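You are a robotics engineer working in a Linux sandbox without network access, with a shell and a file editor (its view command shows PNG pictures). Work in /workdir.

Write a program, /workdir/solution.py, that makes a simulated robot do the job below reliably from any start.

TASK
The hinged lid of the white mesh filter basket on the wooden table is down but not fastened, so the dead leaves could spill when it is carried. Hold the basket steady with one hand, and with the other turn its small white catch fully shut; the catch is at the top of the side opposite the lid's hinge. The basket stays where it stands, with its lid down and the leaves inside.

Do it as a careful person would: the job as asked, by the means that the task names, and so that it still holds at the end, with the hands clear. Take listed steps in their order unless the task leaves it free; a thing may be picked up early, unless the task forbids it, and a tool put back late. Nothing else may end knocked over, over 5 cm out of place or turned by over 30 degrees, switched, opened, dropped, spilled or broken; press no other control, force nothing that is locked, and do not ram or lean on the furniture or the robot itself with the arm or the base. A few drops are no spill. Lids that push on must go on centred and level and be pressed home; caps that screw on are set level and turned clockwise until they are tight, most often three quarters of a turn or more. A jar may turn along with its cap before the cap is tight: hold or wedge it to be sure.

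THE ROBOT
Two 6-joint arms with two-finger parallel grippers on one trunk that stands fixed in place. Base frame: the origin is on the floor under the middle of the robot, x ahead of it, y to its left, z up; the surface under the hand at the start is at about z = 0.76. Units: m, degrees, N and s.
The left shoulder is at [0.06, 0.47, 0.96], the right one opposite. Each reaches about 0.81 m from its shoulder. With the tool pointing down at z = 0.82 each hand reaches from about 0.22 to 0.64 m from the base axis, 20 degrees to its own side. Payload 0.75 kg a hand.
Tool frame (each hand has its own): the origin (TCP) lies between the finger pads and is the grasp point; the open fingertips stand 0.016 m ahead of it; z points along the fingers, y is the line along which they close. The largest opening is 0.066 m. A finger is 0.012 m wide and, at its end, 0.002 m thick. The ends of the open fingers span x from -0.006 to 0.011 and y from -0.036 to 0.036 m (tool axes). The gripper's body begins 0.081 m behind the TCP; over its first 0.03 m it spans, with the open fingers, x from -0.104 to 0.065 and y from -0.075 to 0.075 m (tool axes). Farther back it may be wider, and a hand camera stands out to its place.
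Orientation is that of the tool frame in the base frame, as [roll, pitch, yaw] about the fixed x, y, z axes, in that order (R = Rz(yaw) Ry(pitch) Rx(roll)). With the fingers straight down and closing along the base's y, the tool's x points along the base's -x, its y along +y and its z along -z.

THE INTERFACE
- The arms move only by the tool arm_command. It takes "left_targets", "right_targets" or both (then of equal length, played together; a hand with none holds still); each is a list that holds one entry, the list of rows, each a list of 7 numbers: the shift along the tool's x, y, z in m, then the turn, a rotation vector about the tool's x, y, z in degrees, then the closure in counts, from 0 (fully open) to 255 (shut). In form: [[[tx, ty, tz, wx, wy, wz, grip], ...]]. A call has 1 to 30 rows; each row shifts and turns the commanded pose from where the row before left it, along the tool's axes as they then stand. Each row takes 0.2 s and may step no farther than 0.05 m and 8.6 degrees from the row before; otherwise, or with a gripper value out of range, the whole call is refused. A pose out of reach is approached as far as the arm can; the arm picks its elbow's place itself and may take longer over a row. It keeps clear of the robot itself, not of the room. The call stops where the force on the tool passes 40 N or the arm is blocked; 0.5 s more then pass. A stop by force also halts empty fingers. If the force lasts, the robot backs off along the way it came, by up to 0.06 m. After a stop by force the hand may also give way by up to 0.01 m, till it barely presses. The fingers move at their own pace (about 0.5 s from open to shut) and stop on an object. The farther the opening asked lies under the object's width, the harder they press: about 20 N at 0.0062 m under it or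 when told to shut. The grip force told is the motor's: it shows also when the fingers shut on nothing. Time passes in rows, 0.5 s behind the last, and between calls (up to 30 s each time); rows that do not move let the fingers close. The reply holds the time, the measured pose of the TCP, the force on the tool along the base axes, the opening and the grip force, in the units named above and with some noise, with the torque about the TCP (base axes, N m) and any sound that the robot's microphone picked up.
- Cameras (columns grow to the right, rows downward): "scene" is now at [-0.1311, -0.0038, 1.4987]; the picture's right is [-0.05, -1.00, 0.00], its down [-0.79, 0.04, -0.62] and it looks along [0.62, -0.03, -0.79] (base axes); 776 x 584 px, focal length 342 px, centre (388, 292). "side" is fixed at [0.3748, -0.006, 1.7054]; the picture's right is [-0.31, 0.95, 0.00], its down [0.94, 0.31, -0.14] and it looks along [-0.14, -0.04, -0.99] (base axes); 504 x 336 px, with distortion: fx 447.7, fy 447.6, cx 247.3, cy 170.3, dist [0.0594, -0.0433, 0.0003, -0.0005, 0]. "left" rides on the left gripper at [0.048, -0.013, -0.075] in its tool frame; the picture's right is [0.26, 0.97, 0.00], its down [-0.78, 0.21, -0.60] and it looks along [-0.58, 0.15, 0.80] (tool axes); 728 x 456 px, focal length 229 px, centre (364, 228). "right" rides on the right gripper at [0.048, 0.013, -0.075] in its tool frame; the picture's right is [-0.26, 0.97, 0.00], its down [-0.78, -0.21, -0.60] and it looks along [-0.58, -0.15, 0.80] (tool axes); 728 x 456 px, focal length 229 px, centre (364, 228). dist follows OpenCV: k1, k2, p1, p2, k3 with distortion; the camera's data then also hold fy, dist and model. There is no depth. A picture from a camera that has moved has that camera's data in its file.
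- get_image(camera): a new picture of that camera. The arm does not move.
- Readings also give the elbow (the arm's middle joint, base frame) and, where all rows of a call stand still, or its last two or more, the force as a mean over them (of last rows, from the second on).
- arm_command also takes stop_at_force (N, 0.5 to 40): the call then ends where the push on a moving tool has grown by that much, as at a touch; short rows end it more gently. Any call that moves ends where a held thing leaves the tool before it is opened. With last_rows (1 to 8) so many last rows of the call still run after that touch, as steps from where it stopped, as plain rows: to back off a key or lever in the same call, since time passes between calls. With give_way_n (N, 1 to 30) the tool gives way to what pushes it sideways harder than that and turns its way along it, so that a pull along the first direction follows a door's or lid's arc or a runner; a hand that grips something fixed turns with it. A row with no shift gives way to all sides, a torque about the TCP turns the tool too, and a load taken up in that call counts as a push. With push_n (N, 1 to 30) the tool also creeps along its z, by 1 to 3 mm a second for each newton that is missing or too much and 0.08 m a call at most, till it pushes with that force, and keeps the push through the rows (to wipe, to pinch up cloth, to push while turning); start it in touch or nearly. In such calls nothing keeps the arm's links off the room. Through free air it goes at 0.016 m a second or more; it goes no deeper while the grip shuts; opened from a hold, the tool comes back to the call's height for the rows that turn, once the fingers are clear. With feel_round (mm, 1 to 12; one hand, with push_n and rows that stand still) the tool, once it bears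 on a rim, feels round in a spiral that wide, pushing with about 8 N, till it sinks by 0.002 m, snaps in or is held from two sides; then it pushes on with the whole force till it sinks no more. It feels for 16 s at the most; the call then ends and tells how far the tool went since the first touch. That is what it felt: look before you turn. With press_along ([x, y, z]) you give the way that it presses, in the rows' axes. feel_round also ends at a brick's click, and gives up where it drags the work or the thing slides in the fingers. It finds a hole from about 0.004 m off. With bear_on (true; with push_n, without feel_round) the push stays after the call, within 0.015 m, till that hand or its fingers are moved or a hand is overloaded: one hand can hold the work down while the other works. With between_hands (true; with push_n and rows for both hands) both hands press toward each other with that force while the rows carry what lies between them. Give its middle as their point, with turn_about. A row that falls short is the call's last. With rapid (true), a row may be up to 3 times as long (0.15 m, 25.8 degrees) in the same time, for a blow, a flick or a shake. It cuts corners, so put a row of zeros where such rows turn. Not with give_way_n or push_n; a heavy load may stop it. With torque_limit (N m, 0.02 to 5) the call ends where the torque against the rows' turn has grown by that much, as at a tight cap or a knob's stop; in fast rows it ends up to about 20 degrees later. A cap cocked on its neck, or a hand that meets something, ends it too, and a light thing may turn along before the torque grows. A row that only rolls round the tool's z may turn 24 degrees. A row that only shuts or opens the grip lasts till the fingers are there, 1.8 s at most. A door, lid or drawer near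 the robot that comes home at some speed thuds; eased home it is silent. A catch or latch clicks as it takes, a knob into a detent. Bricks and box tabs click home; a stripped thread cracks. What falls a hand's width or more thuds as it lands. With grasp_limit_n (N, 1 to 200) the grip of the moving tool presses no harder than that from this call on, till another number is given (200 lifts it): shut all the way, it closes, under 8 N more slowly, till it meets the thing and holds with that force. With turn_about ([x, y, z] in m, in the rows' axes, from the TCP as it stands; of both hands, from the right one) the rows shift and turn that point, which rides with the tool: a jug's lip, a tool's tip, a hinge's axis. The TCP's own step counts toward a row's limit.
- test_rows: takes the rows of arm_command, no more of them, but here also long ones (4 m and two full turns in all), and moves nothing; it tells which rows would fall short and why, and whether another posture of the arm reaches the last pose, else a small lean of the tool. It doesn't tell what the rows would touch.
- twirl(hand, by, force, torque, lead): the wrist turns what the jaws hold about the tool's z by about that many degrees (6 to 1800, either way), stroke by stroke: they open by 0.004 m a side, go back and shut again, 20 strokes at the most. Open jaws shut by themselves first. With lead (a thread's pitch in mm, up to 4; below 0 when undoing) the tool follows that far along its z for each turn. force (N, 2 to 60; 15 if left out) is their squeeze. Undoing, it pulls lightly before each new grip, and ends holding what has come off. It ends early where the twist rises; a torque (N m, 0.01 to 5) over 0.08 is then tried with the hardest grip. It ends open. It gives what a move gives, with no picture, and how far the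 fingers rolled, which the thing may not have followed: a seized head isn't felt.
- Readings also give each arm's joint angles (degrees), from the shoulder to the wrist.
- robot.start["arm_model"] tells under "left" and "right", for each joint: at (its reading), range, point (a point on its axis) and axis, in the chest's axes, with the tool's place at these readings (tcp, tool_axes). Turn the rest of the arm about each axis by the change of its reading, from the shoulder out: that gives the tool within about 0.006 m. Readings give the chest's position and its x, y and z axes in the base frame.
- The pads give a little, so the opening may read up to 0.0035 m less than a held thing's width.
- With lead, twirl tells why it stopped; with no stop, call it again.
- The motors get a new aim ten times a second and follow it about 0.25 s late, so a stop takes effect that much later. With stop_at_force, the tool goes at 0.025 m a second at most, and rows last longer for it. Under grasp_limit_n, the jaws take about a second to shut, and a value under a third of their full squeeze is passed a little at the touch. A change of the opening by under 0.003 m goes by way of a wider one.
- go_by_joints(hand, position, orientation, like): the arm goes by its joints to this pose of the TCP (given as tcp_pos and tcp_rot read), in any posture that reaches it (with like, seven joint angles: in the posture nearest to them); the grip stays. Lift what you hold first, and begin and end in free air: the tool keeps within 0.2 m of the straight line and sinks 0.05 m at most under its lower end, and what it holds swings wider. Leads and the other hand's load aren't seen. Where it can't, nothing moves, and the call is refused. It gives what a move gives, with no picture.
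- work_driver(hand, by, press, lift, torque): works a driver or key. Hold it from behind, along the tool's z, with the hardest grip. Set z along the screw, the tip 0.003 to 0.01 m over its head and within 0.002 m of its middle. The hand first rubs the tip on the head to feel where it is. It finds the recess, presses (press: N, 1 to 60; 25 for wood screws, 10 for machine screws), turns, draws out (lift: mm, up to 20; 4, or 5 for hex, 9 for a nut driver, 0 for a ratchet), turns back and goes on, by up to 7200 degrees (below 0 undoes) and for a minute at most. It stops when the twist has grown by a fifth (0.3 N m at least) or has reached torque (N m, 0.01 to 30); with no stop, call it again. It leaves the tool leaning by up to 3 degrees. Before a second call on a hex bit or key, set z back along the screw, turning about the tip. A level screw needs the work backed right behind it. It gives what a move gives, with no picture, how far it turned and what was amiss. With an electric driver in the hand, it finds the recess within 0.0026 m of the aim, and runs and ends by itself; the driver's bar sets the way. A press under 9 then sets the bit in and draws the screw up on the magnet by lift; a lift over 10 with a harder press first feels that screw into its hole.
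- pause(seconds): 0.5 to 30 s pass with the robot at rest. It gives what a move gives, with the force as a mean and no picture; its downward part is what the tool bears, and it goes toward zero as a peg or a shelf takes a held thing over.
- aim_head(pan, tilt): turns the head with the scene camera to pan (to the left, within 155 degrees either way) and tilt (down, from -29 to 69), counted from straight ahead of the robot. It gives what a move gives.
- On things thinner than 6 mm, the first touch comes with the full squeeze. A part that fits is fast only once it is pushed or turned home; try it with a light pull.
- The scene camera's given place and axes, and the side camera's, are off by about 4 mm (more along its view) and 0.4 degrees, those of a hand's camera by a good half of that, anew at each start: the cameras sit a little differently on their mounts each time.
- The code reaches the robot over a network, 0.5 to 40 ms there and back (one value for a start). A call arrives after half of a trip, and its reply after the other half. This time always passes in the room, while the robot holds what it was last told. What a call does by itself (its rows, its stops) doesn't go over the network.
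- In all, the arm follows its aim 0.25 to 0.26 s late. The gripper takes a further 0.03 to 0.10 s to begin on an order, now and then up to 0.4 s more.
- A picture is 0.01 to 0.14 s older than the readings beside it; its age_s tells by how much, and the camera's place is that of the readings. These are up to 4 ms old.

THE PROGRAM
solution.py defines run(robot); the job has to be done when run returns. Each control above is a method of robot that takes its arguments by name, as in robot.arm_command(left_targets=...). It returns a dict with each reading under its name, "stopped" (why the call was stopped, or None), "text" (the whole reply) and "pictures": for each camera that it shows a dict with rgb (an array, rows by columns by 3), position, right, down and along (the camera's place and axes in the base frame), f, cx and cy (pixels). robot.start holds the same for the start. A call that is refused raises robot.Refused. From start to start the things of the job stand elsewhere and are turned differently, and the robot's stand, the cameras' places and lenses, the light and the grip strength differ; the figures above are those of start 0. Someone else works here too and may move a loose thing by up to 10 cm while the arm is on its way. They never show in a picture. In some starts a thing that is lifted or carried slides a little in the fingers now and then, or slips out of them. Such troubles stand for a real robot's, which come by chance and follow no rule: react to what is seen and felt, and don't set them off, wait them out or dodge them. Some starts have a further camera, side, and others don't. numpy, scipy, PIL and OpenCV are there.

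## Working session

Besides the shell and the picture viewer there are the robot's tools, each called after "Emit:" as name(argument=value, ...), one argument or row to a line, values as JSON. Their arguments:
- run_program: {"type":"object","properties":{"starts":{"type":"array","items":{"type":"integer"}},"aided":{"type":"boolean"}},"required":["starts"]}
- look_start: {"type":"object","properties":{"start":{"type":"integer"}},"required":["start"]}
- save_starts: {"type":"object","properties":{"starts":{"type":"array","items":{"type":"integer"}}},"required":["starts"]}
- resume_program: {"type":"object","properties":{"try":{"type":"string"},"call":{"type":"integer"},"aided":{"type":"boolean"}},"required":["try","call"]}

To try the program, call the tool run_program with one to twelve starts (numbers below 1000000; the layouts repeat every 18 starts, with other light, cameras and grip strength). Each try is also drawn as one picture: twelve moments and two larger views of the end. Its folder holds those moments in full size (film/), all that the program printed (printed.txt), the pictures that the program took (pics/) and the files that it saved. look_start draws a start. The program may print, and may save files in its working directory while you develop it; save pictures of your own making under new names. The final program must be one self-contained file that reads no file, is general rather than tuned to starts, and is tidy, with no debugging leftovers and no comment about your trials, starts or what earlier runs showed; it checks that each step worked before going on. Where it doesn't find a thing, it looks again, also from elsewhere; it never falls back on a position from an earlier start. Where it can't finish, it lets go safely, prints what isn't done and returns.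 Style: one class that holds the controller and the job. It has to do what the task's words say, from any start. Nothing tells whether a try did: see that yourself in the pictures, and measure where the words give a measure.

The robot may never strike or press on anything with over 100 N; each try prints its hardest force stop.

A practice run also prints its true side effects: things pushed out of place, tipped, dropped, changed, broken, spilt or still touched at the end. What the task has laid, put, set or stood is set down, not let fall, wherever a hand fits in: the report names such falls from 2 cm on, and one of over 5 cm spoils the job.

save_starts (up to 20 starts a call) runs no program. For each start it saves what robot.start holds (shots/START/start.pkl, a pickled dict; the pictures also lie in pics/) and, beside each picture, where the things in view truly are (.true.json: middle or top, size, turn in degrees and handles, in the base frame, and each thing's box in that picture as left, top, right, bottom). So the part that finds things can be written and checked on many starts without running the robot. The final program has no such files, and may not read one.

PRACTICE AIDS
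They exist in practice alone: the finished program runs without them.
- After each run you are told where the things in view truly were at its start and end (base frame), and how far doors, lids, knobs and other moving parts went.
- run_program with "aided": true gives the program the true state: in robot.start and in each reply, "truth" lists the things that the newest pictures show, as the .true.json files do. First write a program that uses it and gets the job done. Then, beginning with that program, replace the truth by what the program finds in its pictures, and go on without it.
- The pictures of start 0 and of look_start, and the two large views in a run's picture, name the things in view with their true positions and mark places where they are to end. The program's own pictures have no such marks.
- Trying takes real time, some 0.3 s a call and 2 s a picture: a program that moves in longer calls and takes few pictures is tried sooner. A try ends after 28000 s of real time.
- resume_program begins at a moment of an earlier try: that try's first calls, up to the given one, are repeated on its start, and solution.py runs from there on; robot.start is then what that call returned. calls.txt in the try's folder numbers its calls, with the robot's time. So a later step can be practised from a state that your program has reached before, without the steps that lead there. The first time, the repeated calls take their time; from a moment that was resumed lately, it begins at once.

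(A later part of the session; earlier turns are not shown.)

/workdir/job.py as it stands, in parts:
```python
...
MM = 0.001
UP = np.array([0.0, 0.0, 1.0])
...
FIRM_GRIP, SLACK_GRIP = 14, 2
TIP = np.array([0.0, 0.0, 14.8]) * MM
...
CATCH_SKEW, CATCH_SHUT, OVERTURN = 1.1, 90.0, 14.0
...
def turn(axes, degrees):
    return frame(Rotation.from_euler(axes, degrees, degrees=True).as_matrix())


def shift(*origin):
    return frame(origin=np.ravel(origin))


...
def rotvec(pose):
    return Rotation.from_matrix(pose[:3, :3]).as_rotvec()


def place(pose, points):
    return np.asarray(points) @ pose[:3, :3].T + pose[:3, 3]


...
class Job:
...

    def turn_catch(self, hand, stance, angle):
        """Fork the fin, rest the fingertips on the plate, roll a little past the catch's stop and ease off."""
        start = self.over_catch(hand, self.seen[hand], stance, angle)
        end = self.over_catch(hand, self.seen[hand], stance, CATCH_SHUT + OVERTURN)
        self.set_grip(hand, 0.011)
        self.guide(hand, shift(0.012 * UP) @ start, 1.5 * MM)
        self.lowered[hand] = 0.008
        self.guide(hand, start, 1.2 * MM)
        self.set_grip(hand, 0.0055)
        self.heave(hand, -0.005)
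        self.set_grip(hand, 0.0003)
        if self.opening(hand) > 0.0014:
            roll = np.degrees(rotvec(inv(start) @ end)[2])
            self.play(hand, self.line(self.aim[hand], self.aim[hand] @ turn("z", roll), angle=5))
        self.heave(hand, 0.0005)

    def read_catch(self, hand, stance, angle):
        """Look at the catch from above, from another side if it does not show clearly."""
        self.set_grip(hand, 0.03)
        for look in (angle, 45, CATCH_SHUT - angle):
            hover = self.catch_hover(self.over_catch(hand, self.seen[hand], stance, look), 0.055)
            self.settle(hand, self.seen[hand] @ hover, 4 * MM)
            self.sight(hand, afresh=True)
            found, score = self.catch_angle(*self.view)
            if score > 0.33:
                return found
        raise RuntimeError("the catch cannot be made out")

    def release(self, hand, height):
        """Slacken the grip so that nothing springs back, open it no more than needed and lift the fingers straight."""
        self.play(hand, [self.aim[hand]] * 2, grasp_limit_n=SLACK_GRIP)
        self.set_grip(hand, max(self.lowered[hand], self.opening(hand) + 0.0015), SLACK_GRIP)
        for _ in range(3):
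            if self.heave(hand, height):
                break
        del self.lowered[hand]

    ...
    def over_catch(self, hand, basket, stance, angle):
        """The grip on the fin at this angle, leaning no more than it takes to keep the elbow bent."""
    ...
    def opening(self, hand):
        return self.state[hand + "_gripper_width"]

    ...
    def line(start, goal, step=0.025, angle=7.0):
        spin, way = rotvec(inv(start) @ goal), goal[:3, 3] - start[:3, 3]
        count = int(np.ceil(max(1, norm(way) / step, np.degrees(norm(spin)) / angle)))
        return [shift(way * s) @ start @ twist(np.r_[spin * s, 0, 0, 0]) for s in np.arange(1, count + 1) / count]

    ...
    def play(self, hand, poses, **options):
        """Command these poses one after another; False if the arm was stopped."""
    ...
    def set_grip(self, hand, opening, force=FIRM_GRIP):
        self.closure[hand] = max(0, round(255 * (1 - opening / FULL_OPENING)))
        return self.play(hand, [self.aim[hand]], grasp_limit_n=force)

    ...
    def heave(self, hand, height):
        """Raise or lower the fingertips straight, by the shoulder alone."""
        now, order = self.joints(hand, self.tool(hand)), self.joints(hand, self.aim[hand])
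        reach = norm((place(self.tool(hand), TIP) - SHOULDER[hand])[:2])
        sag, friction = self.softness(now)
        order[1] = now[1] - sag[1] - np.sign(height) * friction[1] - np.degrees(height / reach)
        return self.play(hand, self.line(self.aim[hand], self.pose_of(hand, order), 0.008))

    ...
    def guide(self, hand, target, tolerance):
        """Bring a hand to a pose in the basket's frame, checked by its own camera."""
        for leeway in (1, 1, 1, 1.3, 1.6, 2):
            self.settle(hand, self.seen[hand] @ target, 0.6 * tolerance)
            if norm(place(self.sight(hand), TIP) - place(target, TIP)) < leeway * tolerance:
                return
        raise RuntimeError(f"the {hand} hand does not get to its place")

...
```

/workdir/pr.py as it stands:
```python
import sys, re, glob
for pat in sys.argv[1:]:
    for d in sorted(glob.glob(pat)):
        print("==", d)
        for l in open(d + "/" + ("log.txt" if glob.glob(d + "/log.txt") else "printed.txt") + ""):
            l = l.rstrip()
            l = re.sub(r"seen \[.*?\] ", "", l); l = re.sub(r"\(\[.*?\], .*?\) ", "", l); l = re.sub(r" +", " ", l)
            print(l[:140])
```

Emit:
run_program(
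  starts=[13,31,49,67,8,15],
  aided=true,
)

```text
start 13: the program ran to its end; ended at 126 s after 95 calls; force stops 0; side effects: none; picture: runs/027_start13/film.png
truly, at the start (base frame, m): filter basket middle [0.471, -0.142, 0.839], turned 84.0 degrees; filter basket catch middle [0.471, -0.057, 0.921], turned to 0.0 degrees (shut 90.0, open 0.0); filter basket lid middle [0.469, -0.143, 0.91], turned to -0.0 degrees (shut 0.0, open 120.0); dead leaf middle [0.433, -0.173, 0.771], turned 124.0 degrees; dead leaf middle [0.419, -0.108, 0.771], turned 34.0 degrees; dead leaf middle [0.498, -0.169, 0.771], turned 74.0 degrees; dead leaf middle [0.533, -0.176, 0.771], turned 104.0 degrees; dead leaf middle [0.508, -0.105, 0.771], turned 96.0 degrees; dead leaf middle [0.542, -0.109, 0.771], turned 69.0 degrees; rear right guide roller middle [0.587, -0.317, 0.788], turned to -0.0 degrees (shut 0.0, open 360.0); rear right wheel middle [0.672, -0.316, 0.835], turned to -0.0 degrees (shut 0.0, open 360.0); cleaner hood middle [0.66, -0.495, 0.998], turned to 80.0 degrees (shut 0.0, open 100.0)
truly, at the end (base frame, m): filter basket middle [0.468, -0.143, 0.839], turned 84.0 degrees; filter basket catch middle [0.472, -0.062, 0.921], turned to 90.0 degrees (shut 90.0, open 0.0); filter basket lid middle [0.466, -0.144, 0.91], turned to -0.0 degrees (shut 0.0, open 120.0); dead leaf middle [0.43, -0.173, 0.771], turned 124.0 degrees; spray bottle trigger middle [0.403, 0.636, 0.985], turned to -0.0 degrees (shut 0.0, open 20.0); large o-ring middle [0.36, 0.48, 0.762], turned 90.0 degrees; dead leaf middle [0.417, -0.109, 0.771], turned 34.0 degrees; dead leaf middle [0.496, -0.17, 0.771], turned 74.0 degrees; dead leaf middle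 [0.53, -0.178, 0.771], turned 104.0 degrees; rear right guide roller middle [0.587, -0.317, 0.788], turned to -0.0 degrees (shut 0.0, open 360.0); right hood latch middle [0.7, -0.386, 1.106], turned to 0.0 degrees (shut 90.0, open 0.0); dead leaf middle [0.505, -0.106, 0.771], turned 96.0 degrees; cleaner hood middle [0.66, -0.495, 0.998], turned to 80.0 degrees (shut 0.0, open 100.0); small o-ring middle [0.42, 0.56, 0.762], turned 90.0 degrees; control box middle [0.59, 0.5, 0.843], turned 90.0 degrees; dead leaf middle [0.539, -0.11, 0.771], turned 69.0 degrees
truly, parts that move: filter basket catch turns from 90 (shut) to 0 (open) degrees: 0 at the start, 0 to 90 on the way, 90 at the end; filter basket lid turns from 0 (shut) to 120 (open) degrees: -0 at the start, -0 to -0 on the way, -0 at the end; rear right guide roller turns from 0 (shut) to 360 (open) degrees: -0 at the start, -0 to -0 on the way, -0 at the end; rear right wheel turns from 0 (shut) to 360 (open) degrees: -0 at the start, -0 to -0 on the way, -0 at the end; cleaner hood turns from 0 (shut) to 100 (open) degrees: 80 at the start, 80 to 80 on the way, 80 at the end; power switch turns from -14 (shut) to 14 (open) degrees: -14 at the start, -14 to -14 on the way, -14 at the end; spray bottle trigger turns from 0 (shut) to 20 (open) degrees: -0 at the start, -0 to -0 on the way, -0 at the end; right hood latch turns from 90 (shut) to 0 (open) degrees: 0 at the start, 0 to 0 on the way, 0 at the end
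STOP stopped in row 10 (left hand): the held thing left the tool; the commanded pose is now the measured one
STOP stopped in row 1 (left hand): the held thing left the tool; the commanded pose is now the measured one
The catch is shut and the basket stands 3 mm from where it was found.

start 31: the program ran to its end; ended at 140 s after 106 calls; force stops 0; side effects: none; picture: runs/027_start31/film.png
truly, at the start (base frame, m): filter basket middle [0.471, -0.142, 0.839], turned 84.0 degrees; filter basket catch middle [0.471, -0.057, 0.921], turned to 0.0 degrees (shut 90.0, open 0.0); filter basket lid middle [0.469, -0.143, 0.91], turned to -0.0 degrees (shut 0.0, open 120.0); dead leaf middle [0.433, -0.173, 0.771], turned 124.0 degrees; dead leaf middle [0.419, -0.108, 0.771], turned 34.0 degrees; dead leaf middle [0.498, -0.169, 0.771], turned 74.0 degrees; dead leaf middle [0.533, -0.176, 0.771], turned 104.0 degrees; dead leaf middle [0.508, -0.105, 0.771], turned 96.0 degrees; dead leaf middle [0.542, -0.109, 0.771], turned 69.0 degrees; rear right guide roller middle [0.587, -0.317, 0.788], turned to -0.0 degrees (shut 0.0, open 360.0); rear right wheel middle [0.672, -0.316, 0.835], turned to -0.0 degrees (shut 0.0, open 360.0); cleaner hood middle [0.66, -0.495, 0.998], turned to 80.0 degrees (shut 0.0, open 100.0)
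truly, at the end (base frame, m): filter basket middle [0.47, -0.142, 0.839], turned 84.0 degrees; filter basket catch middle [0.473, -0.061, 0.921], turned to 90.0 degrees (shut 90.0, open 0.0); filter basket lid middle [0.468, -0.143, 0.91], turned to -0.0 degrees (shut 0.0, open 120.0); dead leaf middle [0.432, -0.172, 0.771], turned 124.0 degrees; spray bottle trigger middle [0.403, 0.636, 0.985], turned to -0.0 degrees (shut 0.0, open 20.0); large o-ring middle [0.36, 0.48, 0.762], turned 90.0 degrees; dead leaf middle [0.418, -0.107, 0.771], turned 34.0 degrees; dead leaf middle [0.498, -0.17, 0.771], turned 74.0 degrees; dead leaf middle [0.532, -0.177, 0.771], turned 104.0 degrees; rear right guide roller middle [0.587, -0.317, 0.788], turned to -0.0 degrees (shut 0.0, open 360.0); right hood latch middle [0.7, -0.386, 1.106], turned to 0.0 degrees (shut 90.0, open 0.0); dead leaf middle [0.508, -0.105, 0.771], turned 96.0 degrees; cleaner hood middle [0.66, -0.495, 0.998], turned to 80.0 degrees (shut 0.0, open 100.0); small o-ring middle [0.42, 0.56, 0.762], turned 90.0 degrees; control box middle [0.59, 0.5, 0.843], turned 90.0 degrees; dead leaf middle [0.541, -0.109, 0.771], turned 68.0 degrees
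truly, parts that move: filter basket catch turns from 90 (shut) to 0 (open) degrees: 0 at the start, 0 to 90 on the way, 90 at the end; filter basket lid turns from 0 (shut) to 120 (open) degrees: -0 at the start, -0 to -0 on the way, -0 at the end; rear right guide roller turns from 0 (shut) to 360 (open) degrees: -0 at the start, -0 to -0 on the way, -0 at the end; rear right wheel turns from 0 (shut) to 360 (open) degrees: -0 at the start, -0 to -0 on the way, -0 at the end; cleaner hood turns from 0 (shut) to 100 (open) degrees: 80 at the start, 80 to 80 on the way, 80 at the end; spray bottle trigger turns from 0 (shut) to 20 (open) degrees: -0 at the start, -0 to -0 on the way, -0 at the end; power switch turns from -14 (shut) to 14 (open) degrees: -14 at the start, -14 to -14 on the way, -14 at the end; right hood latch turns from 90 (shut) to 0 (open) degrees: 0 at the start, 0 to 0 on the way, 0 at the end
STOP stopped in row 9 (left hand): the held thing left the tool; the commanded pose is now the measured one
STOP stopped in row 2 (left hand): the held thing left the tool; the commanded pose is now the measured one
The catch is shut and the basket stands 0 mm from where it was found.

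start 49: the program ran to its end; ended at 130 s after 97 calls; force stops 0; side effects: none; picture: runs/027_start49/film.png
truly, at the start (base frame, m): filter basket middle [0.471, -0.142, 0.839], turned 84.0 degrees; filter basket catch middle [0.471, -0.057, 0.921], turned to 0.0 degrees (shut 90.0, open 0.0); filter basket lid middle [0.469, -0.143, 0.91], turned to -0.0 degrees (shut 0.0, open 120.0); dead leaf middle [0.419, -0.108, 0.771], turned 34.0 degrees; dead leaf middle [0.433, -0.173, 0.771], turned 124.0 degrees; dead leaf middle [0.508, -0.105, 0.771], turned 96.0 degrees; dead leaf middle [0.542, -0.109, 0.771], turned 69.0 degrees
truly, at the end (base frame, m): filter basket middle [0.471, -0.142, 0.839], turned 84.0 degrees; filter basket catch middle [0.474, -0.06, 0.921], turned to 90.0 degrees (shut 90.0, open 0.0); filter basket lid middle [0.469, -0.143, 0.91], turned to -0.0 degrees (shut 0.0, open 120.0); dead leaf middle [0.433, -0.172, 0.771], turned 123.0 degrees; large o-ring middle [0.36, 0.48, 0.762], turned 90.0 degrees; dead leaf middle [0.42, -0.107, 0.771], turned 34.0 degrees; dead leaf middle [0.534, -0.174, 0.771], turned 105.0 degrees; rear right guide roller middle [0.587, -0.317, 0.788], turned to -0.0 degrees (shut 0.0, open 360.0); right hood latch middle [0.7, -0.386, 1.106], turned to 0.0 degrees (shut 90.0, open 0.0); cleaner hood middle [0.66, -0.495, 0.998], turned to 80.0 degrees (shut 0.0, open 100.0); dead leaf middle [0.508, -0.105, 0.771], turned 96.0 degrees; small o-ring middle [0.42, 0.56, 0.762], turned 90.0 degrees; control box middle [0.59, 0.5, 0.843], turned 90.0 degrees; dead leaf middle [0.542, -0.108, 0.771], turned 69.0 degrees; power switch middle [0.649, 0.422, 0.841], turned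 to -14.0 degrees (shut -14.0, open 14.0); rear right wheel middle [0.672, -0.316, 0.835], turned to -0.0 degrees (shut 0.0, open 360.0)
truly, parts that move: filter basket catch turns from 90 (shut) to 0 (open) degrees: 0 at the start, 0 to 90 on the way, 90 at the end; filter basket lid turns from 0 (shut) to 120 (open) degrees: -0 at the start, -0 to -0 on the way, -0 at the end; power switch turns from -14 (shut) to 14 (open) degrees: -14 at the start, -14 to -14 on the way, -14 at the end; rear right guide roller turns from 0 (shut) to 360 (open) degrees: -0 at the start, -0 to -0 on the way, -0 at the end; right hood latch turns from 90 (shut) to 0 (open) degrees: 0 at the start, 0 to 0 on the way, 0 at the end; cleaner hood turns from 0 (shut) to 100 (open) degrees: 80 at the start, 80 to 80 on the way, 80 at the end; rear right wheel turns from 0 (shut) to 360 (open) degrees: -0 at the start, -0 to -0 on the way, -0 at the end; front right wheel turns from 0 (shut) to 360 (open) degrees: -0 at the start, -0 to -0 on the way, -0 at the end
STOP stopped in row 9 (left hand): the held thing left the tool; the commanded pose is now the measured one
The catch is shut and the basket stands 0 mm from where it was found.

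start 67: the program ran to its end; ended at 148 s after 111 calls; force stops 0; side effects: none; picture: runs/027_start67/film.png
truly, at the start (base frame, m): filter basket middle [0.471, -0.142, 0.839], turned 84.0 degrees; filter basket catch middle [0.471, -0.057, 0.921], turned to 0.0 degrees (shut 90.0, open 0.0); filter basket lid middle [0.469, -0.143, 0.91], turned to -0.0 degrees (shut 0.0, open 120.0); dead leaf middle [0.419, -0.108, 0.771], turned 34.0 degrees; dead leaf middle [0.508, -0.105, 0.771], turned 96.0 degrees; dead leaf middle [0.433, -0.173, 0.771], turned 124.0 degrees; dead leaf middle [0.542, -0.109, 0.771], turned 69.0 degrees; dead leaf middle [0.498, -0.169, 0.771], turned 74.0 degrees; dead leaf middle [0.533, -0.176, 0.771], turned 104.0 degrees; right hood latch middle [0.7, -0.386, 1.106], turned to 0.0 degrees (shut 90.0, open 0.0); rear right guide roller middle [0.587, -0.317, 0.788], turned to -0.0 degrees (shut 0.0, open 360.0)
truly, at the end (base frame, m): filter basket middle [0.472, -0.143, 0.839], turned 84.0 degrees; filter basket catch middle [0.475, -0.061, 0.921], turned to 90.0 degrees (shut 90.0, open 0.0); filter basket lid middle [0.47, -0.144, 0.91], turned to -0.0 degrees (shut 0.0, open 120.0); dead leaf middle [0.433, -0.173, 0.771], turned 124.0 degrees; spray bottle trigger middle [0.403, 0.636, 0.985], turned to -0.0 degrees (shut 0.0, open 20.0); large o-ring middle [0.36, 0.48, 0.762], turned 90.0 degrees; dead leaf middle [0.42, -0.108, 0.771], turned 34.0 degrees; dead leaf middle [0.499, -0.17, 0.771], turned 74.0 degrees; dead leaf middle [0.534, -0.177, 0.771], turned 104.0 degrees; rear right guide roller middle [0.587, -0.317, 0.788], turned to -0.0 degrees (shut 0.0, open 360.0);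 right hood latch middle [0.7, -0.386, 1.106], turned to 0.0 degrees (shut 90.0, open 0.0); dead leaf middle [0.509, -0.106, 0.771], turned 96.0 degrees; cleaner hood middle [0.66, -0.495, 0.998], turned to 80.0 degrees (shut 0.0, open 100.0); small o-ring middle [0.42, 0.56, 0.762], turned 90.0 degrees; control box middle [0.59, 0.5, 0.843], turned 90.0 degrees; dead leaf middle [0.543, -0.109, 0.771], turned 69.0 degrees
truly, parts that move: filter basket catch turns from 90 (shut) to 0 (open) degrees: 0 at the start, 0 to 90 on the way, 90 at the end; filter basket lid turns from 0 (shut) to 120 (open) degrees: -0 at the start, -0 to -0 on the way, -0 at the end; right hood latch turns from 90 (shut) to 0 (open) degrees: 0 at the start, 0 to 0 on the way, 0 at the end; rear right guide roller turns from 0 (shut) to 360 (open) degrees: -0 at the start, -0 to -0 on the way, -0 at the end; cleaner hood turns from 0 (shut) to 100 (open) degrees: 80 at the start, 80 to 80 on the way, 80 at the end; rear right wheel turns from 0 (shut) to 360 (open) degrees: -0 at the start, -0 to -0 on the way, -0 at the end; spray bottle trigger turns from 0 (shut) to 20 (open) degrees: -0 at the start, -0 to -0 on the way, -0 at the end; front right wheel turns from 0 (shut) to 360 (open) degrees: -0 at the start, -0 to -0 on the way, -0 at the end
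STOP stopped in row 6 (left hand): the held thing left the tool; the commanded pose is now the measured one
The catch is shut and the basket stands 1 mm from where it was found.

start 8: the program ran to its end; ended at 134 s after 97 calls; force stops 0; side effects: none; picture: runs/027_start8/film.png
truly, at the start (base frame, m): filter basket middle [0.485, 0.045, 0.839], turned -58.0 degrees; filter basket catch middle [0.537, -0.022, 0.921], turned to 0.0 degrees (shut 90.0, open 0.0); filter basket lid middle [0.486, 0.048, 0.91], turned to -0.0 degrees (shut 0.0, open 120.0); dead leaf middle [0.415, 0.034, 0.771], turned -38.0 degrees; dead leaf middle [0.447, 0.05, 0.771], turned -68.0 degrees; dead leaf middle [0.497, 0.093, 0.771], turned -18.0 degrees; dead leaf middle [0.449, -0.024, 0.771], turned -73.0 degrees; dead leaf middle [0.478, -0.007, 0.771], turned -46.0 degrees; dead leaf middle [0.547, 0.05, 0.771], turned -108.0 degrees
truly, at the end (base frame, m): filter basket middle [0.485, 0.048, 0.839], turned -57.0 degrees; filter basket catch middle [0.535, -0.018, 0.921], turned to 89.7 degrees (shut 90.0, open 0.0); filter basket lid middle [0.487, 0.05, 0.91], turned to -0.0 degrees (shut 0.0, open 120.0); spray bottle trigger middle [0.402, 0.636, 0.985], turned to -0.0 degrees (shut 0.0, open 20.0); large o-ring middle [0.36, 0.48, 0.762], turned 90.0 degrees; rear right guide roller middle [0.587, -0.317, 0.788], turned to -0.0 degrees (shut 0.0, open 360.0); right hood latch middle [0.7, -0.386, 1.106], turned to 0.0 degrees (shut 90.0, open 0.0); cleaner hood middle [0.66, -0.495, 0.998], turned to 80.0 degrees (shut 0.0, open 100.0); dead leaf middle [0.496, 0.096, 0.771], turned -17.0 degrees; dead leaf middle [0.447,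 0.052, 0.771], turned -67.0 degrees; dead leaf middle [0.416, 0.035, 0.771], turned -37.0 degrees; small o-ring middle [0.42, 0.56, 0.762], turned 90.0 degrees; control box middle [0.59, 0.5, 0.843], turned 90.0 degrees; dead leaf middle [0.452, -0.023, 0.771], turned -72.0 degrees; rear right wheel middle [0.672, -0.315, 0.835], turned to -0.0 degrees (shut 0.0, open 360.0); power switch middle [0.649, 0.422, 0.841], turned to -14.0 degrees (shut -14.0, open 14.0)
truly, parts that move: filter basket catch turns from 90 (shut) to 0 (open) degrees: 0 at the start, 0 to 89.7 on the way, 89.7 at the end; filter basket lid turns from 0 (shut) to 120 (open) degrees: -0 at the start, -0 to -0 on the way, -0 at the end; power switch turns from -14 (shut) to 14 (open) degrees: -14 at the start, -14 to -14 on the way, -14 at the end; right hood latch turns from 90 (shut) to 0 (open) degrees: 0 at the start, 0 to 0 on the way, 0 at the end; rear right guide roller turns from 0 (shut) to 360 (open) degrees: -0 at the start, -0 to -0 on the way, -0 at the end; cleaner hood turns from 0 (shut) to 100 (open) degrees: 80 at the start, 80 to 80 on the way, 80 at the end; rear right wheel turns from 0 (shut) to 360 (open) degrees: -0 at the start, -0 to -0 on the way, -0 at the end; spray bottle trigger turns from 0 (shut) to 20 (open) degrees: -0 at the start, -0 to -0 on the way, -0 at the end
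STOP stopped in row 22 (right hand): the held thing left the tool; the commanded pose is now the measured one
The catch is shut and the basket stands 2 mm from where it was found.

start 15: the program ran to its end; ended at 106 s after 73 calls; force stops 0; side effects: none; picture: runs/027_start15/film.png
truly, at the start (base frame, m): filter basket middle [0.484, -0.004, 0.839], turned -33.0 degrees; filter basket catch middle [0.56, -0.043, 0.921], turned to 0.0 degrees (shut 90.0, open 0.0); filter basket lid middle [0.484, -0.002, 0.91], turned to -0.0 degrees (shut 0.0, open 120.0); dead leaf middle [0.426, -0.044, 0.771], turned -13.0 degrees; dead leaf middle [0.447, -0.016, 0.771], turned -43.0 degrees; dead leaf middle [0.475, 0.044, 0.771], turned 7.0 degrees; dead leaf middle [0.482, -0.083, 0.771], turned -48.0 degrees; dead leaf middle [0.5, -0.054, 0.771], turned -21.0 degrees; dead leaf middle [0.538, 0.026, 0.771], turned -83.0 degrees; rear right guide roller middle [0.587, -0.217, 0.788], turned to -0.0 degrees (shut 0.0, open 360.0)
truly, at the end (base frame, m): filter basket middle [0.485, -0.005, 0.839], turned -33.0 degrees; filter basket catch middle [0.557, -0.045, 0.921], turned to 90.0 degrees (shut 90.0, open 0.0); cleaner hood middle [0.66, -0.395, 0.998], turned to 80.0 degrees (shut 0.0, open 100.0); filter basket lid middle [0.486, -0.003, 0.91], turned to -0.0 degrees (shut 0.0, open 120.0); right hood latch middle [0.7, -0.286, 1.106], turned to 0.0 degrees (shut 90.0, open 0.0); rear right guide roller middle [0.587, -0.217, 0.788], turned to -0.0 degrees (shut 0.0, open 360.0); dead leaf middle [0.483, -0.083, 0.771], turned -48.0 degrees; dead leaf middle [0.427, -0.045, 0.771], turned -13.0 degrees; large o-ring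 middle [0.36, 0.58, 0.762], turned 90.0 degrees; dead leaf middle [0.476, 0.043, 0.771], turned 7.0 degrees; dead leaf middle [0.501, -0.055, 0.771], turned -21.0 degrees; dead leaf middle [0.449, -0.017, 0.771], turned -43.0 degrees; rear right wheel middle [0.672, -0.216, 0.835], turned to -0.0 degrees (shut 0.0, open 360.0)
truly, parts that move: filter basket catch turns from 90 (shut) to 0 (open) degrees: 0 at the start, 0 to 90 on the way, 90 at the end; filter basket lid turns from 0 (shut) to 120 (open) degrees: -0 at the start, -0 to -0 on the way, -0 at the end; rear right guide roller turns from 0 (shut) to 360 (open) degrees: -0 at the start, -0 to -0 on the way, -0 at the end; cleaner hood turns from 0 (shut) to 100 (open) degrees: 80 at the start, 80 to 80 on the way, 80 at the end; right hood latch turns from 90 (shut) to 0 (open) degrees: 0 at the start, 0 to 0 on the way, 0 at the end; rear right wheel turns from 0 (shut) to 360 (open) degrees: -0 at the start, -0 to -0 on the way, -0 at the end; power switch turns from -14 (shut) to 14 (open) degrees: -14 at the start, -14 to -14 on the way, -14 at the end; front right wheel turns from 0 (shut) to 360 (open) degrees: -0 at the start, -0 to -0 on the way, -0 at the end
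The catch is shut and the basket stands 2 mm from where it was found.
```

```bash
cd /workdir && python pr.py 'runs/027_start13' 'runs/027_start31' 'runs/027_start67' 'runs/027_start8' | grep -E "==|grip [0-9]+ |done|ease|STOP|ANGLE" | grep -v "lat -3[45]" | cut -c1-120
```

```text
== runs/027_start13
ANGLE 1 0.90 CATCH 0.0
grip 12 l n1 203/206 tip [0.2 0.2 9.4] lean 32 lat -26 yaw 1.0 bend 37 w 5.7 F 0 CATCH 3.5
grip 13 l n2 198/201 tip [-0. -0.7 9.3] lean 32 lat -26 yaw 0.6 bend 37 w 3.7 F 14 CATCH 3.6
STOP stopped in row 10 (left hand): the held thing left the tool; the commanded pose is now the measured one
done 14 l n1 194/201 tip [1. 1.8 9.6] lean 32 lat -32 yaw 41.4 bend 37 w 0.0 F 26 CATCH 39.3
ease 15 l n1 199/206 tip [ 1.6 1.5 24.3] lean 33 lat -33 yaw 40.5 bend 37 w 0.0 F 26 CATCH 39.3
ANGLE 40 0.69 CATCH 39.3
grip 20 l n1 183/187 tip [-0.1 0. 8.1] lean 32 lat -32 yaw 40.1 bend 36 w 6.3 F 0 CATCH 39.3
grip 21 l n2 179/187 tip [-0. -1.3 7.3] lean 32 lat -32 yaw 39.5 bend 36 w 4.2 F 14 CATCH 39.7
done 22 l n1 203/230 tip [ 0.1 -0.5 7.4] lean 32 lat -16 yaw 103.1 bend 36 w 4.5 F 15 CATCH 90.0
ease 23 l n1 224/244 tip [-0.1 0.8 11.5] lean 33 lat -16 yaw 103.8 bend 36 w 0.0 F 0 CATCH 90.0
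STOP stopped in row 1 (left hand): the held thing left the tool; the commanded pose is now the measured one
grip 24 l n2 219/242 tip [ 0.3 0.5 11.5] lean 33 lat -16 yaw 103.9 bend 36 w 8.0 F 0 CATCH 90.0
ANGLE 89 0.75 CATCH 90.0
== runs/027_start31
ANGLE 0 0.87 CATCH -0.0
grip 12 l n1 199/209 tip [1.5 0.7 8.5] lean 31 lat -25 yaw -0.0 bend 35 w 7.0 F 25 CATCH 3.2
grip 13 l n2 208/210 tip [1.6 0.7 8.7] lean 31 lat -25 yaw -0.2 bend 35 w 7.0 F 24 CATCH 3.5
STOP stopped in row 9 (left hand): the held thing left the tool; the commanded pose is now the measured one
done 14 l n1 189/194 tip [ 0.3 1.8 10.8] lean 31 lat -31 yaw 38.2 bend 35 w 0.0 F 25 CATCH 39.3
ease 15 l n1 195/200 tip [ 0.3 1.2 29.4] lean 33 lat -33 yaw 37.8 bend 35 w 0.0 F 25 CATCH 39.2
grip 16 l n2 190/193 tip [ 1. 1.9 30.3] lean 33 lat -33 yaw 37.8 bend 36 w 7.0 F 0 CATCH 39.2
ANGLE 39 0.69 CATCH 39.2
grip 20 l n1 185/188 tip [ 0. -0. 8.7] lean 32 lat -32 yaw 39.0 bend 37 w 6.5 F 0 CATCH 39.8
grip 21 l n2 184/188 tip [-0.5 -0.3 7.9] lean 32 lat -32 yaw 39.0 bend 37 w 4.2 F 14 CATCH 39.0
done 22 l n1 232/244 tip [-0.5 -0.3 8.6] lean 33 lat -16 yaw 103.7 bend 37 w 4.2 F 14 CATCH 90.0
ease 23 l n1 234/244 tip [-0.5 -0.3 8.8] lean 33 lat -15 yaw 103.5 bend 36 w 4.1 F 13 CATCH 90.0
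STOP stopped in row 2 (left hand): the held thing left the tool; the commanded pose is now the measured one
grip 24 l n2 232/245 tip [-0.8 1.2 8.6] lean 33 lat -15 yaw 104.4 bend 37 w 8.2 F 0 CATCH 90.0
ANGLE 89 0.73 CATCH 90.0
== runs/027_start67
ANGLE 1 0.89 CATCH 0.0
grip 12 l n1 192/194 tip [0.1 0.6 9.1] lean 32 lat -26 yaw 1.3 bend 35 w 6.8 F 0 CATCH 6.1
grip 13 l n2 191/195 tip [-0.6 0.7 9.7] lean 32 lat -26 yaw 1.3 bend 35 w 3.4 F 14 CATCH 7.5
STOP stopped in row 6 (left hand): the held thing left the tool; the commanded pose is now the measured one
done 14 l n1 155/162 tip [-0.4 1.1 11.3] lean 32 lat -31 yaw 21.9 bend 35 w 0.0 F 26 CATCH 30.9
ease 15 l n1 176/177 tip [-0.4 1.4 27.9] lean 34 lat -32 yaw 21.0 bend 35 w 0.0 F 26 CATCH 30.9
grip 16 l n2 171/175 tip [-0.8 1.9 29.8] lean 34 lat -33 yaw 21.1 bend 35 w 7.9 F 0 CATCH 30.9
ANGLE 30 0.73 CATCH 30.9
grip 20 l n1 160/164 tip [ 0.3 -0.5 8.1] lean 32 lat -32 yaw 29.6 bend 35 w 5.5 F 0 CATCH 30.1
grip 21 l n2 158/165 tip [-0.2 -0.8 8.5] lean 32 lat -32 yaw 29.7 bend 34 w 4.2 F 12 CATCH 31.1
done 22 l n1 194/222 tip [-0.2 -0.4 8.5] lean 32 lat -16 yaw 103.2 bend 34 w 4.2 F 14 CATCH 90.0
ease 23 l n1 196/223 tip [-0.2 -0.4 8.6] lean 32 lat -16 yaw 103.3 bend 35 w 4.2 F 14 CATCH 90.0
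grip 24 l n2 201/221 tip [-0.3 -0.4 8.7] lean 32 lat -16 yaw 103.3 bend 35 w 8.5 F 0 CATCH 90.0
ANGLE 90 0.74 CATCH 90.0
== runs/027_start8
grip 5 l n1 369/416 tip [-121.6 -86.2 -10.6] lean 42 lat 34 yaw 80.8 bend 77 w 28.4 F 0 CATCH 0.0
grip 6 l n2 368/419 tip [-121. -86.6 -10.5] lean 42 lat 35 yaw 80.8 bend 77 w 17.3 F 12 CATCH 0.0
ANGLE 1 0.67 CATCH -0.0
grip 14 r n1 196/228 tip [-0.4 -0.3 10.9] lean 31 lat 17 yaw 0.7 bend 39 w 6.5 F 0 CATCH -0.0
grip 15 r n2 197/226 tip [ 0.4 -0.2 10.4] lean 31 lat 17 yaw 0.9 bend 39 w 3.6 F 14 CATCH -0.0
STOP stopped in row 22 (right hand): the held thing left the tool; the commanded pose is now the measured one
done 16 r n1 81/85 tip [ 1.9 0.5 10.7] lean 31 lat -29 yaw 103.0 bend 39 w 0.0 F 26 CATCH 89.6
ease 17 r n1 90/95 tip [ 1.8 0.2 22.4] lean 31 lat -30 yaw 103.1 bend 39 w 0.0 F 26 CATCH 89.7
grip 18 r n2 142/145 tip [ 1.8 -1.3 26.7] lean 32 lat -31 yaw 103.1 bend 39 w 7.9 F 0 CATCH 89.7
ANGLE 90 0.55 CATCH 89.7
grip 20 l n2 336/421 tip [-119.7 -85.8 -10.6] lean 42 lat 35 yaw 80.8 bend 77 w 44.1 F 0 CATCH 89.7
```

```bash
cd /workdir && python - <<'EOF'
s = open("job.py").read()
a = s.index("    def turn_catch(self"); b = s.index("    def read_catch(self")
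s = s[:a] + '''    def turn_catch(self, hand, stance, angle):
        """Fork the fin, rest the fingertips on the plate and roll a little past the catch's stop."""
        angles = np.linspace(angle, CATCH_SHUT + OVERTURN, 2 + int((CATCH_SHUT - angle) / 15))
        grips = [self.over_catch(hand, self.seen[hand], stance, step) for step in angles]
        self.set_grip(hand, 0.011)
        self.guide(hand, shift(0.012 * UP) @ grips[0], 1.5 * MM)
        self.lowered[hand] = 0.008
        self.guide(hand, grips[0], 1.2 * MM)
        seat = np.inf
        for before, after in zip(grips, grips[1:]):
            # Leaning fingertips come off the plate as they roll, and have to be set down again.
            if place(before, TIP)[2] < seat - 0.5 * MM:
                seat = place(before, TIP)[2]
                self.set_grip(hand, 0.0055)
                self.heave(hand, -0.005)
                self.set_grip(hand, 0.0003)
            rolled = self.aim[hand] @ turn("z", np.degrees(rotvec(inv(before) @ after)[2]))
            if self.opening(hand) < 0.0014 or not self.play(hand, self.line(self.aim[hand], rolled, angle=5)):
                return

''' + s[b:]
def rep(a, b):
    global s
    assert s.count(a) == 1, (s.count(a), a)
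    s = s.replace(a, b)
rep('''grasp_limit_n=SLACK_GRIP)
''', '''grasp_limit_n=SLACK_GRIP)
        self.heave(hand, 0.0005)
''')
open("job.py", "w").write(s)
EOF
cat job.py dbg.py > solution.py; echo >> solution.py; cat quiet.py >> solution.py; tail -9 solution.py
```

```text
def run(robot):
    import builtins
    log = open("log.txt", "w"); p = builtins.print
    builtins.print = lambda *a, **k: (p(*a, **k, file=log), log.flush(), p(*a, **k) if str(a[0]).startswith(("Setback", "STOP", "Not", "The")) else None)
    try: Dbg(robot).run()
    finally: builtins.print = p
```

Emit:
run_program(
  starts=[13,31,67,8],
  aided=true,
)

```text
start 13: the program ran to its end; ended at 156 s after 126 calls; force stops 0; side effects: none; picture: runs/028_start13/film.png
truly, at the start (base frame, m): filter basket middle [0.471, -0.142, 0.839], turned 84.0 degrees; filter basket catch middle [0.471, -0.057, 0.921], turned to 0.0 degrees (shut 90.0, open 0.0); filter basket lid middle [0.469, -0.143, 0.91], turned to -0.0 degrees (shut 0.0, open 120.0); dead leaf middle [0.433, -0.173, 0.771], turned 124.0 degrees; dead leaf middle [0.419, -0.108, 0.771], turned 34.0 degrees; dead leaf middle [0.498, -0.169, 0.771], turned 74.0 degrees; dead leaf middle [0.533, -0.176, 0.771], turned 104.0 degrees; dead leaf middle [0.508, -0.105, 0.771], turned 96.0 degrees; dead leaf middle [0.542, -0.109, 0.771], turned 69.0 degrees; rear right guide roller middle [0.587, -0.317, 0.788], turned to -0.0 degrees (shut 0.0, open 360.0); rear right wheel middle [0.672, -0.316, 0.835], turned to -0.0 degrees (shut 0.0, open 360.0); cleaner hood middle [0.66, -0.495, 0.998], turned to 80.0 degrees (shut 0.0, open 100.0)
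truly, at the end (base frame, m): filter basket middle [0.469, -0.143, 0.839], turned 84.0 degrees; filter basket catch middle [0.472, -0.061, 0.921], turned to 90.0 degrees (shut 90.0, open 0.0); filter basket lid middle [0.467, -0.144, 0.91], turned to -0.0 degrees (shut 0.0, open 120.0); dead leaf middle [0.431, -0.173, 0.771], turned 124.0 degrees; spray bottle trigger middle [0.403, 0.636, 0.985], turned to -0.0 degrees (shut 0.0, open 20.0); large o-ring middle [0.36, 0.48, 0.762], turned 90.0 degrees; dead leaf middle [0.417, -0.108, 0.771], turned 34.0 degrees; dead leaf middle [0.496, -0.171, 0.771], turned 74.0 degrees; dead leaf middle [0.531, -0.177, 0.771], turned 104.0 degrees; rear right guide roller middle [0.587, -0.317, 0.788], turned to -0.0 degrees (shut 0.0, open 360.0); right hood latch middle [0.7, -0.386, 1.106], turned to 0.0 degrees (shut 90.0, open 0.0); dead leaf middle [0.506, -0.106, 0.771], turned 96.0 degrees; cleaner hood middle [0.66, -0.495, 0.998], turned to 80.0 degrees (shut 0.0, open 100.0); small o-ring middle [0.42, 0.56, 0.762], turned 90.0 degrees; dead leaf middle [0.54, -0.109, 0.771], turned 69.0 degrees; control box middle [0.59, 0.5, 0.843], turned 90.0 degrees
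truly, parts that move: filter basket catch turns from 90 (shut) to 0 (open) degrees: 0 at the start, 0 to 90 on the way, 90 at the end; filter basket lid turns from 0 (shut) to 120 (open) degrees: -0 at the start, -0 to -0 on the way, -0 at the end; rear right guide roller turns from 0 (shut) to 360 (open) degrees: -0 at the start, -0 to -0 on the way, -0 at the end; rear right wheel turns from 0 (shut) to 360 (open) degrees: -0 at the start, -0 to -0 on the way, -0 at the end; cleaner hood turns from 0 (shut) to 100 (open) degrees: 80 at the start, 80 to 80 on the way, 80 at the end; power switch turns from -14 (shut) to 14 (open) degrees: -14 at the start, -14 to -14 on the way, -14 at the end; spray bottle trigger turns from 0 (shut) to 20 (open) degrees: -0 at the start, -0 to -0 on the way, -0 at the end; right hood latch turns from 90 (shut) to 0 (open) degrees: 0 at the start, 0 to 0 on the way, 0 at the end
The catch is shut and the basket stands 3 mm from where it was found.

start 31: the program ran to its end; ended at 167 s after 138 calls; force stops 0; side effects: none; picture: runs/028_start31/film.png
truly, at the start (base frame, m): filter basket middle [0.471, -0.142, 0.839], turned 84.0 degrees; filter basket catch middle [0.471, -0.057, 0.921], turned to 0.0 degrees (shut 90.0, open 0.0); filter basket lid middle [0.469, -0.143, 0.91], turned to -0.0 degrees (shut 0.0, open 120.0); dead leaf middle [0.433, -0.173, 0.771], turned 124.0 degrees; dead leaf middle [0.419, -0.108, 0.771], turned 34.0 degrees; dead leaf middle [0.498, -0.169, 0.771], turned 74.0 degrees; dead leaf middle [0.533, -0.176, 0.771], turned 104.0 degrees; dead leaf middle [0.508, -0.105, 0.771], turned 96.0 degrees; dead leaf middle [0.542, -0.109, 0.771], turned 69.0 degrees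; rear right guide roller middle [0.587, -0.317, 0.788], turned to -0.0 degrees (shut 0.0, open 360.0); rear right wheel middle [0.672, -0.316, 0.835], turned to -0.0 degrees (shut 0.0, open 360.0); cleaner hood middle [0.66, -0.495, 0.998], turned to 80.0 degrees (shut 0.0, open 100.0)
truly, at the end (base frame, m): filter basket middle [0.476, -0.145, 0.839], turned 84.0 degrees; filter basket catch middle [0.48, -0.063, 0.921], turned to 90.0 degrees (shut 90.0, open 0.0); filter basket lid middle [0.474, -0.146, 0.91], turned to -0.0 degrees (shut 0.0, open 120.0); dead leaf middle [0.438, -0.175, 0.771], turned 124.0 degrees; spray bottle trigger middle [0.403, 0.636, 0.985], turned to -0.0 degrees (shut 0.0, open 20.0); large o-ring middle [0.36, 0.48, 0.762], turned 90.0 degrees; dead leaf middle [0.425, -0.109, 0.771], turned 33.0 degrees; dead leaf middle [0.504, -0.172, 0.771], turned 74.0 degrees; dead leaf middle [0.539, -0.179, 0.771], turned 104.0 degrees; rear right guide roller middle [0.587, -0.317, 0.788], turned to -0.0 degrees (shut 0.0, open 360.0); right hood latch middle [0.7, -0.386, 1.106], turned to 0.0 degrees (shut 90.0, open 0.0); cleaner hood middle [0.66, -0.495, 0.998], turned to 80.0 degrees (shut 0.0, open 100.0); dead leaf middle [0.514, -0.107, 0.771], turned 95.0 degrees; small o-ring middle [0.42, 0.56, 0.762], turned 90.0 degrees; control box middle [0.59, 0.5, 0.843], turned 90.0 degrees; dead leaf middle [0.548, -0.11, 0.771], turned 68.0 degrees
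truly, parts that move: filter basket catch turns from 90 (shut) to 0 (open) degrees: 0 at the start, 0 to 90 on the way, 90 at the end; filter basket lid turns from 0 (shut) to 120 (open) degrees: -0 at the start, -0 to -0 on the way, -0 at the end; rear right guide roller turns from 0 (shut) to 360 (open) degrees: -0 at the start, -0 to -0 on the way, -0 at the end; rear right wheel turns from 0 (shut) to 360 (open) degrees: -0 at the start, -0 to -0 on the way, -0 at the end; cleaner hood turns from 0 (shut) to 100 (open) degrees: 80 at the start, 80 to 80 on the way, 80 at the end; spray bottle trigger turns from 0 (shut) to 20 (open) degrees: -0 at the start, -0 to -0 on the way, -0 at the end; power switch turns from -14 (shut) to 14 (open) degrees: -14 at the start, -14 to -14 on the way, -14 at the end; right hood latch turns from 90 (shut) to 0 (open) degrees: 0 at the start, 0 to 0 on the way, 0 at the end
STOP stopped in row 1 (left hand): the held thing left the tool; the commanded pose is now the measured one
STOP stopped in row 2 (right hand): the held thing left the tool; the commanded pose is now the measured one
The catch is shut and the basket stands 4 mm from where it was found.

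start 67: the program ran to its end; ended at 108 s after 85 calls; force stops 0; side effects: none; picture: runs/028_start67/film.png
truly, at the start (base frame, m): filter basket middle [0.471, -0.142, 0.839], turned 84.0 degrees; filter basket catch middle [0.471, -0.057, 0.921], turned to 0.0 degrees (shut 90.0, open 0.0); filter basket lid middle [0.469, -0.143, 0.91], turned to -0.0 degrees (shut 0.0, open 120.0); dead leaf middle [0.419, -0.108, 0.771], turned 34.0 degrees; dead leaf middle [0.508, -0.105, 0.771], turned 96.0 degrees; dead leaf middle [0.433, -0.173, 0.771], turned 124.0 degrees; dead leaf middle [0.542, -0.109, 0.771], turned 69.0 degrees; dead leaf middle [0.498, -0.169, 0.771], turned 74.0 degrees; dead leaf middle [0.533, -0.176, 0.771], turned 104.0 degrees; right hood latch middle [0.7, -0.386, 1.106], turned to 0.0 degrees (shut 90.0, open 0.0); rear right guide roller middle [0.587, -0.317, 0.788], turned to -0.0 degrees (shut 0.0, open 360.0)
truly, at the end (base frame, m): filter basket middle [0.47, -0.142, 0.839], turned 84.0 degrees; filter basket catch middle [0.472, -0.06, 0.921], turned to 90.0 degrees (shut 90.0, open 0.0); filter basket lid middle [0.467, -0.143, 0.91], turned to -0.0 degrees (shut 0.0, open 120.0); dead leaf middle [0.432, -0.172, 0.771], turned 124.0 degrees; spray bottle trigger middle [0.403, 0.636, 0.985], turned to -0.0 degrees (shut 0.0, open 20.0); large o-ring middle [0.36, 0.48, 0.762], turned 90.0 degrees; dead leaf middle [0.418, -0.107, 0.771], turned 34.0 degrees; dead leaf middle [0.497, -0.169, 0.771], turned 74.0 degrees; dead leaf middle [0.532, -0.175, 0.771], turned 104.0 degrees; rear right guide roller middle [0.587, -0.317, 0.788], turned to -0.0 degrees (shut 0.0, open 360.0);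 right hood latch middle [0.7, -0.386, 1.106], turned to 0.0 degrees (shut 90.0, open 0.0); dead leaf middle [0.507, -0.105, 0.771], turned 96.0 degrees; cleaner hood middle [0.66, -0.495, 0.998], turned to 80.0 degrees (shut 0.0, open 100.0); small o-ring middle [0.42, 0.56, 0.762], turned 90.0 degrees; dead leaf middle [0.541, -0.108, 0.771], turned 69.0 degrees; control box middle [0.59, 0.5, 0.843], turned 90.0 degrees
truly, parts that move: filter basket catch turns from 90 (shut) to 0 (open) degrees: 0 at the start, 0 to 90 on the way, 90 at the end; filter basket lid turns from 0 (shut) to 120 (open) degrees: -0 at the start, -0 to -0 on the way, -0 at the end; right hood latch turns from 90 (shut) to 0 (open) degrees: 0 at the start, 0 to 0 on the way, 0 at the end; rear right guide roller turns from 0 (shut) to 360 (open) degrees: -0 at the start, -0 to -0 on the way, -0 at the end; cleaner hood turns from 0 (shut) to 100 (open) degrees: 80 at the start, 80 to 80 on the way, 80 at the end; rear right wheel turns from 0 (shut) to 360 (open) degrees: -0 at the start, -0 to -0 on the way, -0 at the end; spray bottle trigger turns from 0 (shut) to 20 (open) degrees: -0 at the start, -0 to -0 on the way, -0 at the end; front right wheel turns from 0 (shut) to 360 (open) degrees: -0 at the start, -0 to -0 on the way, -0 at the end
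The catch is shut and the basket stands 1 mm from where it was found.

start 8: the program ran to its end; ended at 114 s after 91 calls; force stops 0; side effects: none; picture: runs/028_start8/film.png
truly, at the start (base frame, m): filter basket middle [0.485, 0.045, 0.839], turned -58.0 degrees; filter basket catch middle [0.537, -0.022, 0.921], turned to 0.0 degrees (shut 90.0, open 0.0); filter basket lid middle [0.486, 0.048, 0.91], turned to -0.0 degrees (shut 0.0, open 120.0); dead leaf middle [0.415, 0.034, 0.771], turned -38.0 degrees; dead leaf middle [0.447, 0.05, 0.771], turned -68.0 degrees; dead leaf middle [0.497, 0.093, 0.771], turned -18.0 degrees; dead leaf middle [0.449, -0.024, 0.771], turned -73.0 degrees; dead leaf middle [0.478, -0.007, 0.771], turned -46.0 degrees; dead leaf middle [0.547, 0.05, 0.771], turned -108.0 degrees
truly, at the end (base frame, m): filter basket middle [0.485, 0.047, 0.839], turned -57.0 degrees; filter basket catch middle [0.533, -0.019, 0.921], turned to 90.0 degrees (shut 90.0, open 0.0); filter basket lid middle [0.486, 0.049, 0.91], turned to -0.0 degrees (shut 0.0, open 120.0); spray bottle trigger middle [0.402, 0.636, 0.985], turned to -0.0 degrees (shut 0.0, open 20.0); large o-ring middle [0.36, 0.48, 0.762], turned 90.0 degrees; rear right guide roller middle [0.587, -0.317, 0.788], turned to -0.0 degrees (shut 0.0, open 360.0); right hood latch middle [0.7, -0.386, 1.106], turned to 0.0 degrees (shut 90.0, open 0.0); cleaner hood middle [0.66, -0.495, 0.998], turned to 80.0 degrees (shut 0.0, open 100.0); dead leaf middle [0.496, 0.094, 0.771], turned -17.0 degrees; dead leaf middle [0.446, 0.051, 0.771], turned -67.0 degrees; dead leaf middle [0.415, 0.035, 0.771], turned -37.0 degrees; small o-ring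 middle [0.42, 0.56, 0.762], turned 90.0 degrees; control box middle [0.59, 0.5, 0.843], turned 90.0 degrees; dead leaf middle [0.45, -0.024, 0.771], turned -72.0 degrees; power switch middle [0.649, 0.422, 0.841], turned to -14.0 degrees (shut -14.0, open 14.0); rear right wheel middle [0.672, -0.315, 0.835], turned to -0.0 degrees (shut 0.0, open 360.0)
truly, parts that move: filter basket catch turns from 90 (shut) to 0 (open) degrees: 0 at the start, 0 to 90 on the way, 90 at the end; filter basket lid turns from 0 (shut) to 120 (open) degrees: -0 at the start, -0 to -0 on the way, -0 at the end; power switch turns from -14 (shut) to 14 (open) degrees: -14 at the start, -14 to -14 on the way, -14 at the end; right hood latch turns from 90 (shut) to 0 (open) degrees: 0 at the start, 0 to 0 on the way, 0 at the end; rear right guide roller turns from 0 (shut) to 360 (open) degrees: -0 at the start, -0 to -0 on the way, -0 at the end; cleaner hood turns from 0 (shut) to 100 (open) degrees: 80 at the start, 80 to 80 on the way, 80 at the end; rear right wheel turns from 0 (shut) to 360 (open) degrees: -0 at the start, -0 to -0 on the way, -0 at the end; spray bottle trigger turns from 0 (shut) to 20 (open) degrees: -0 at the start, -0 to -0 on the way, -0 at the end
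The catch is shut and the basket stands 2 mm from where it was found.
```

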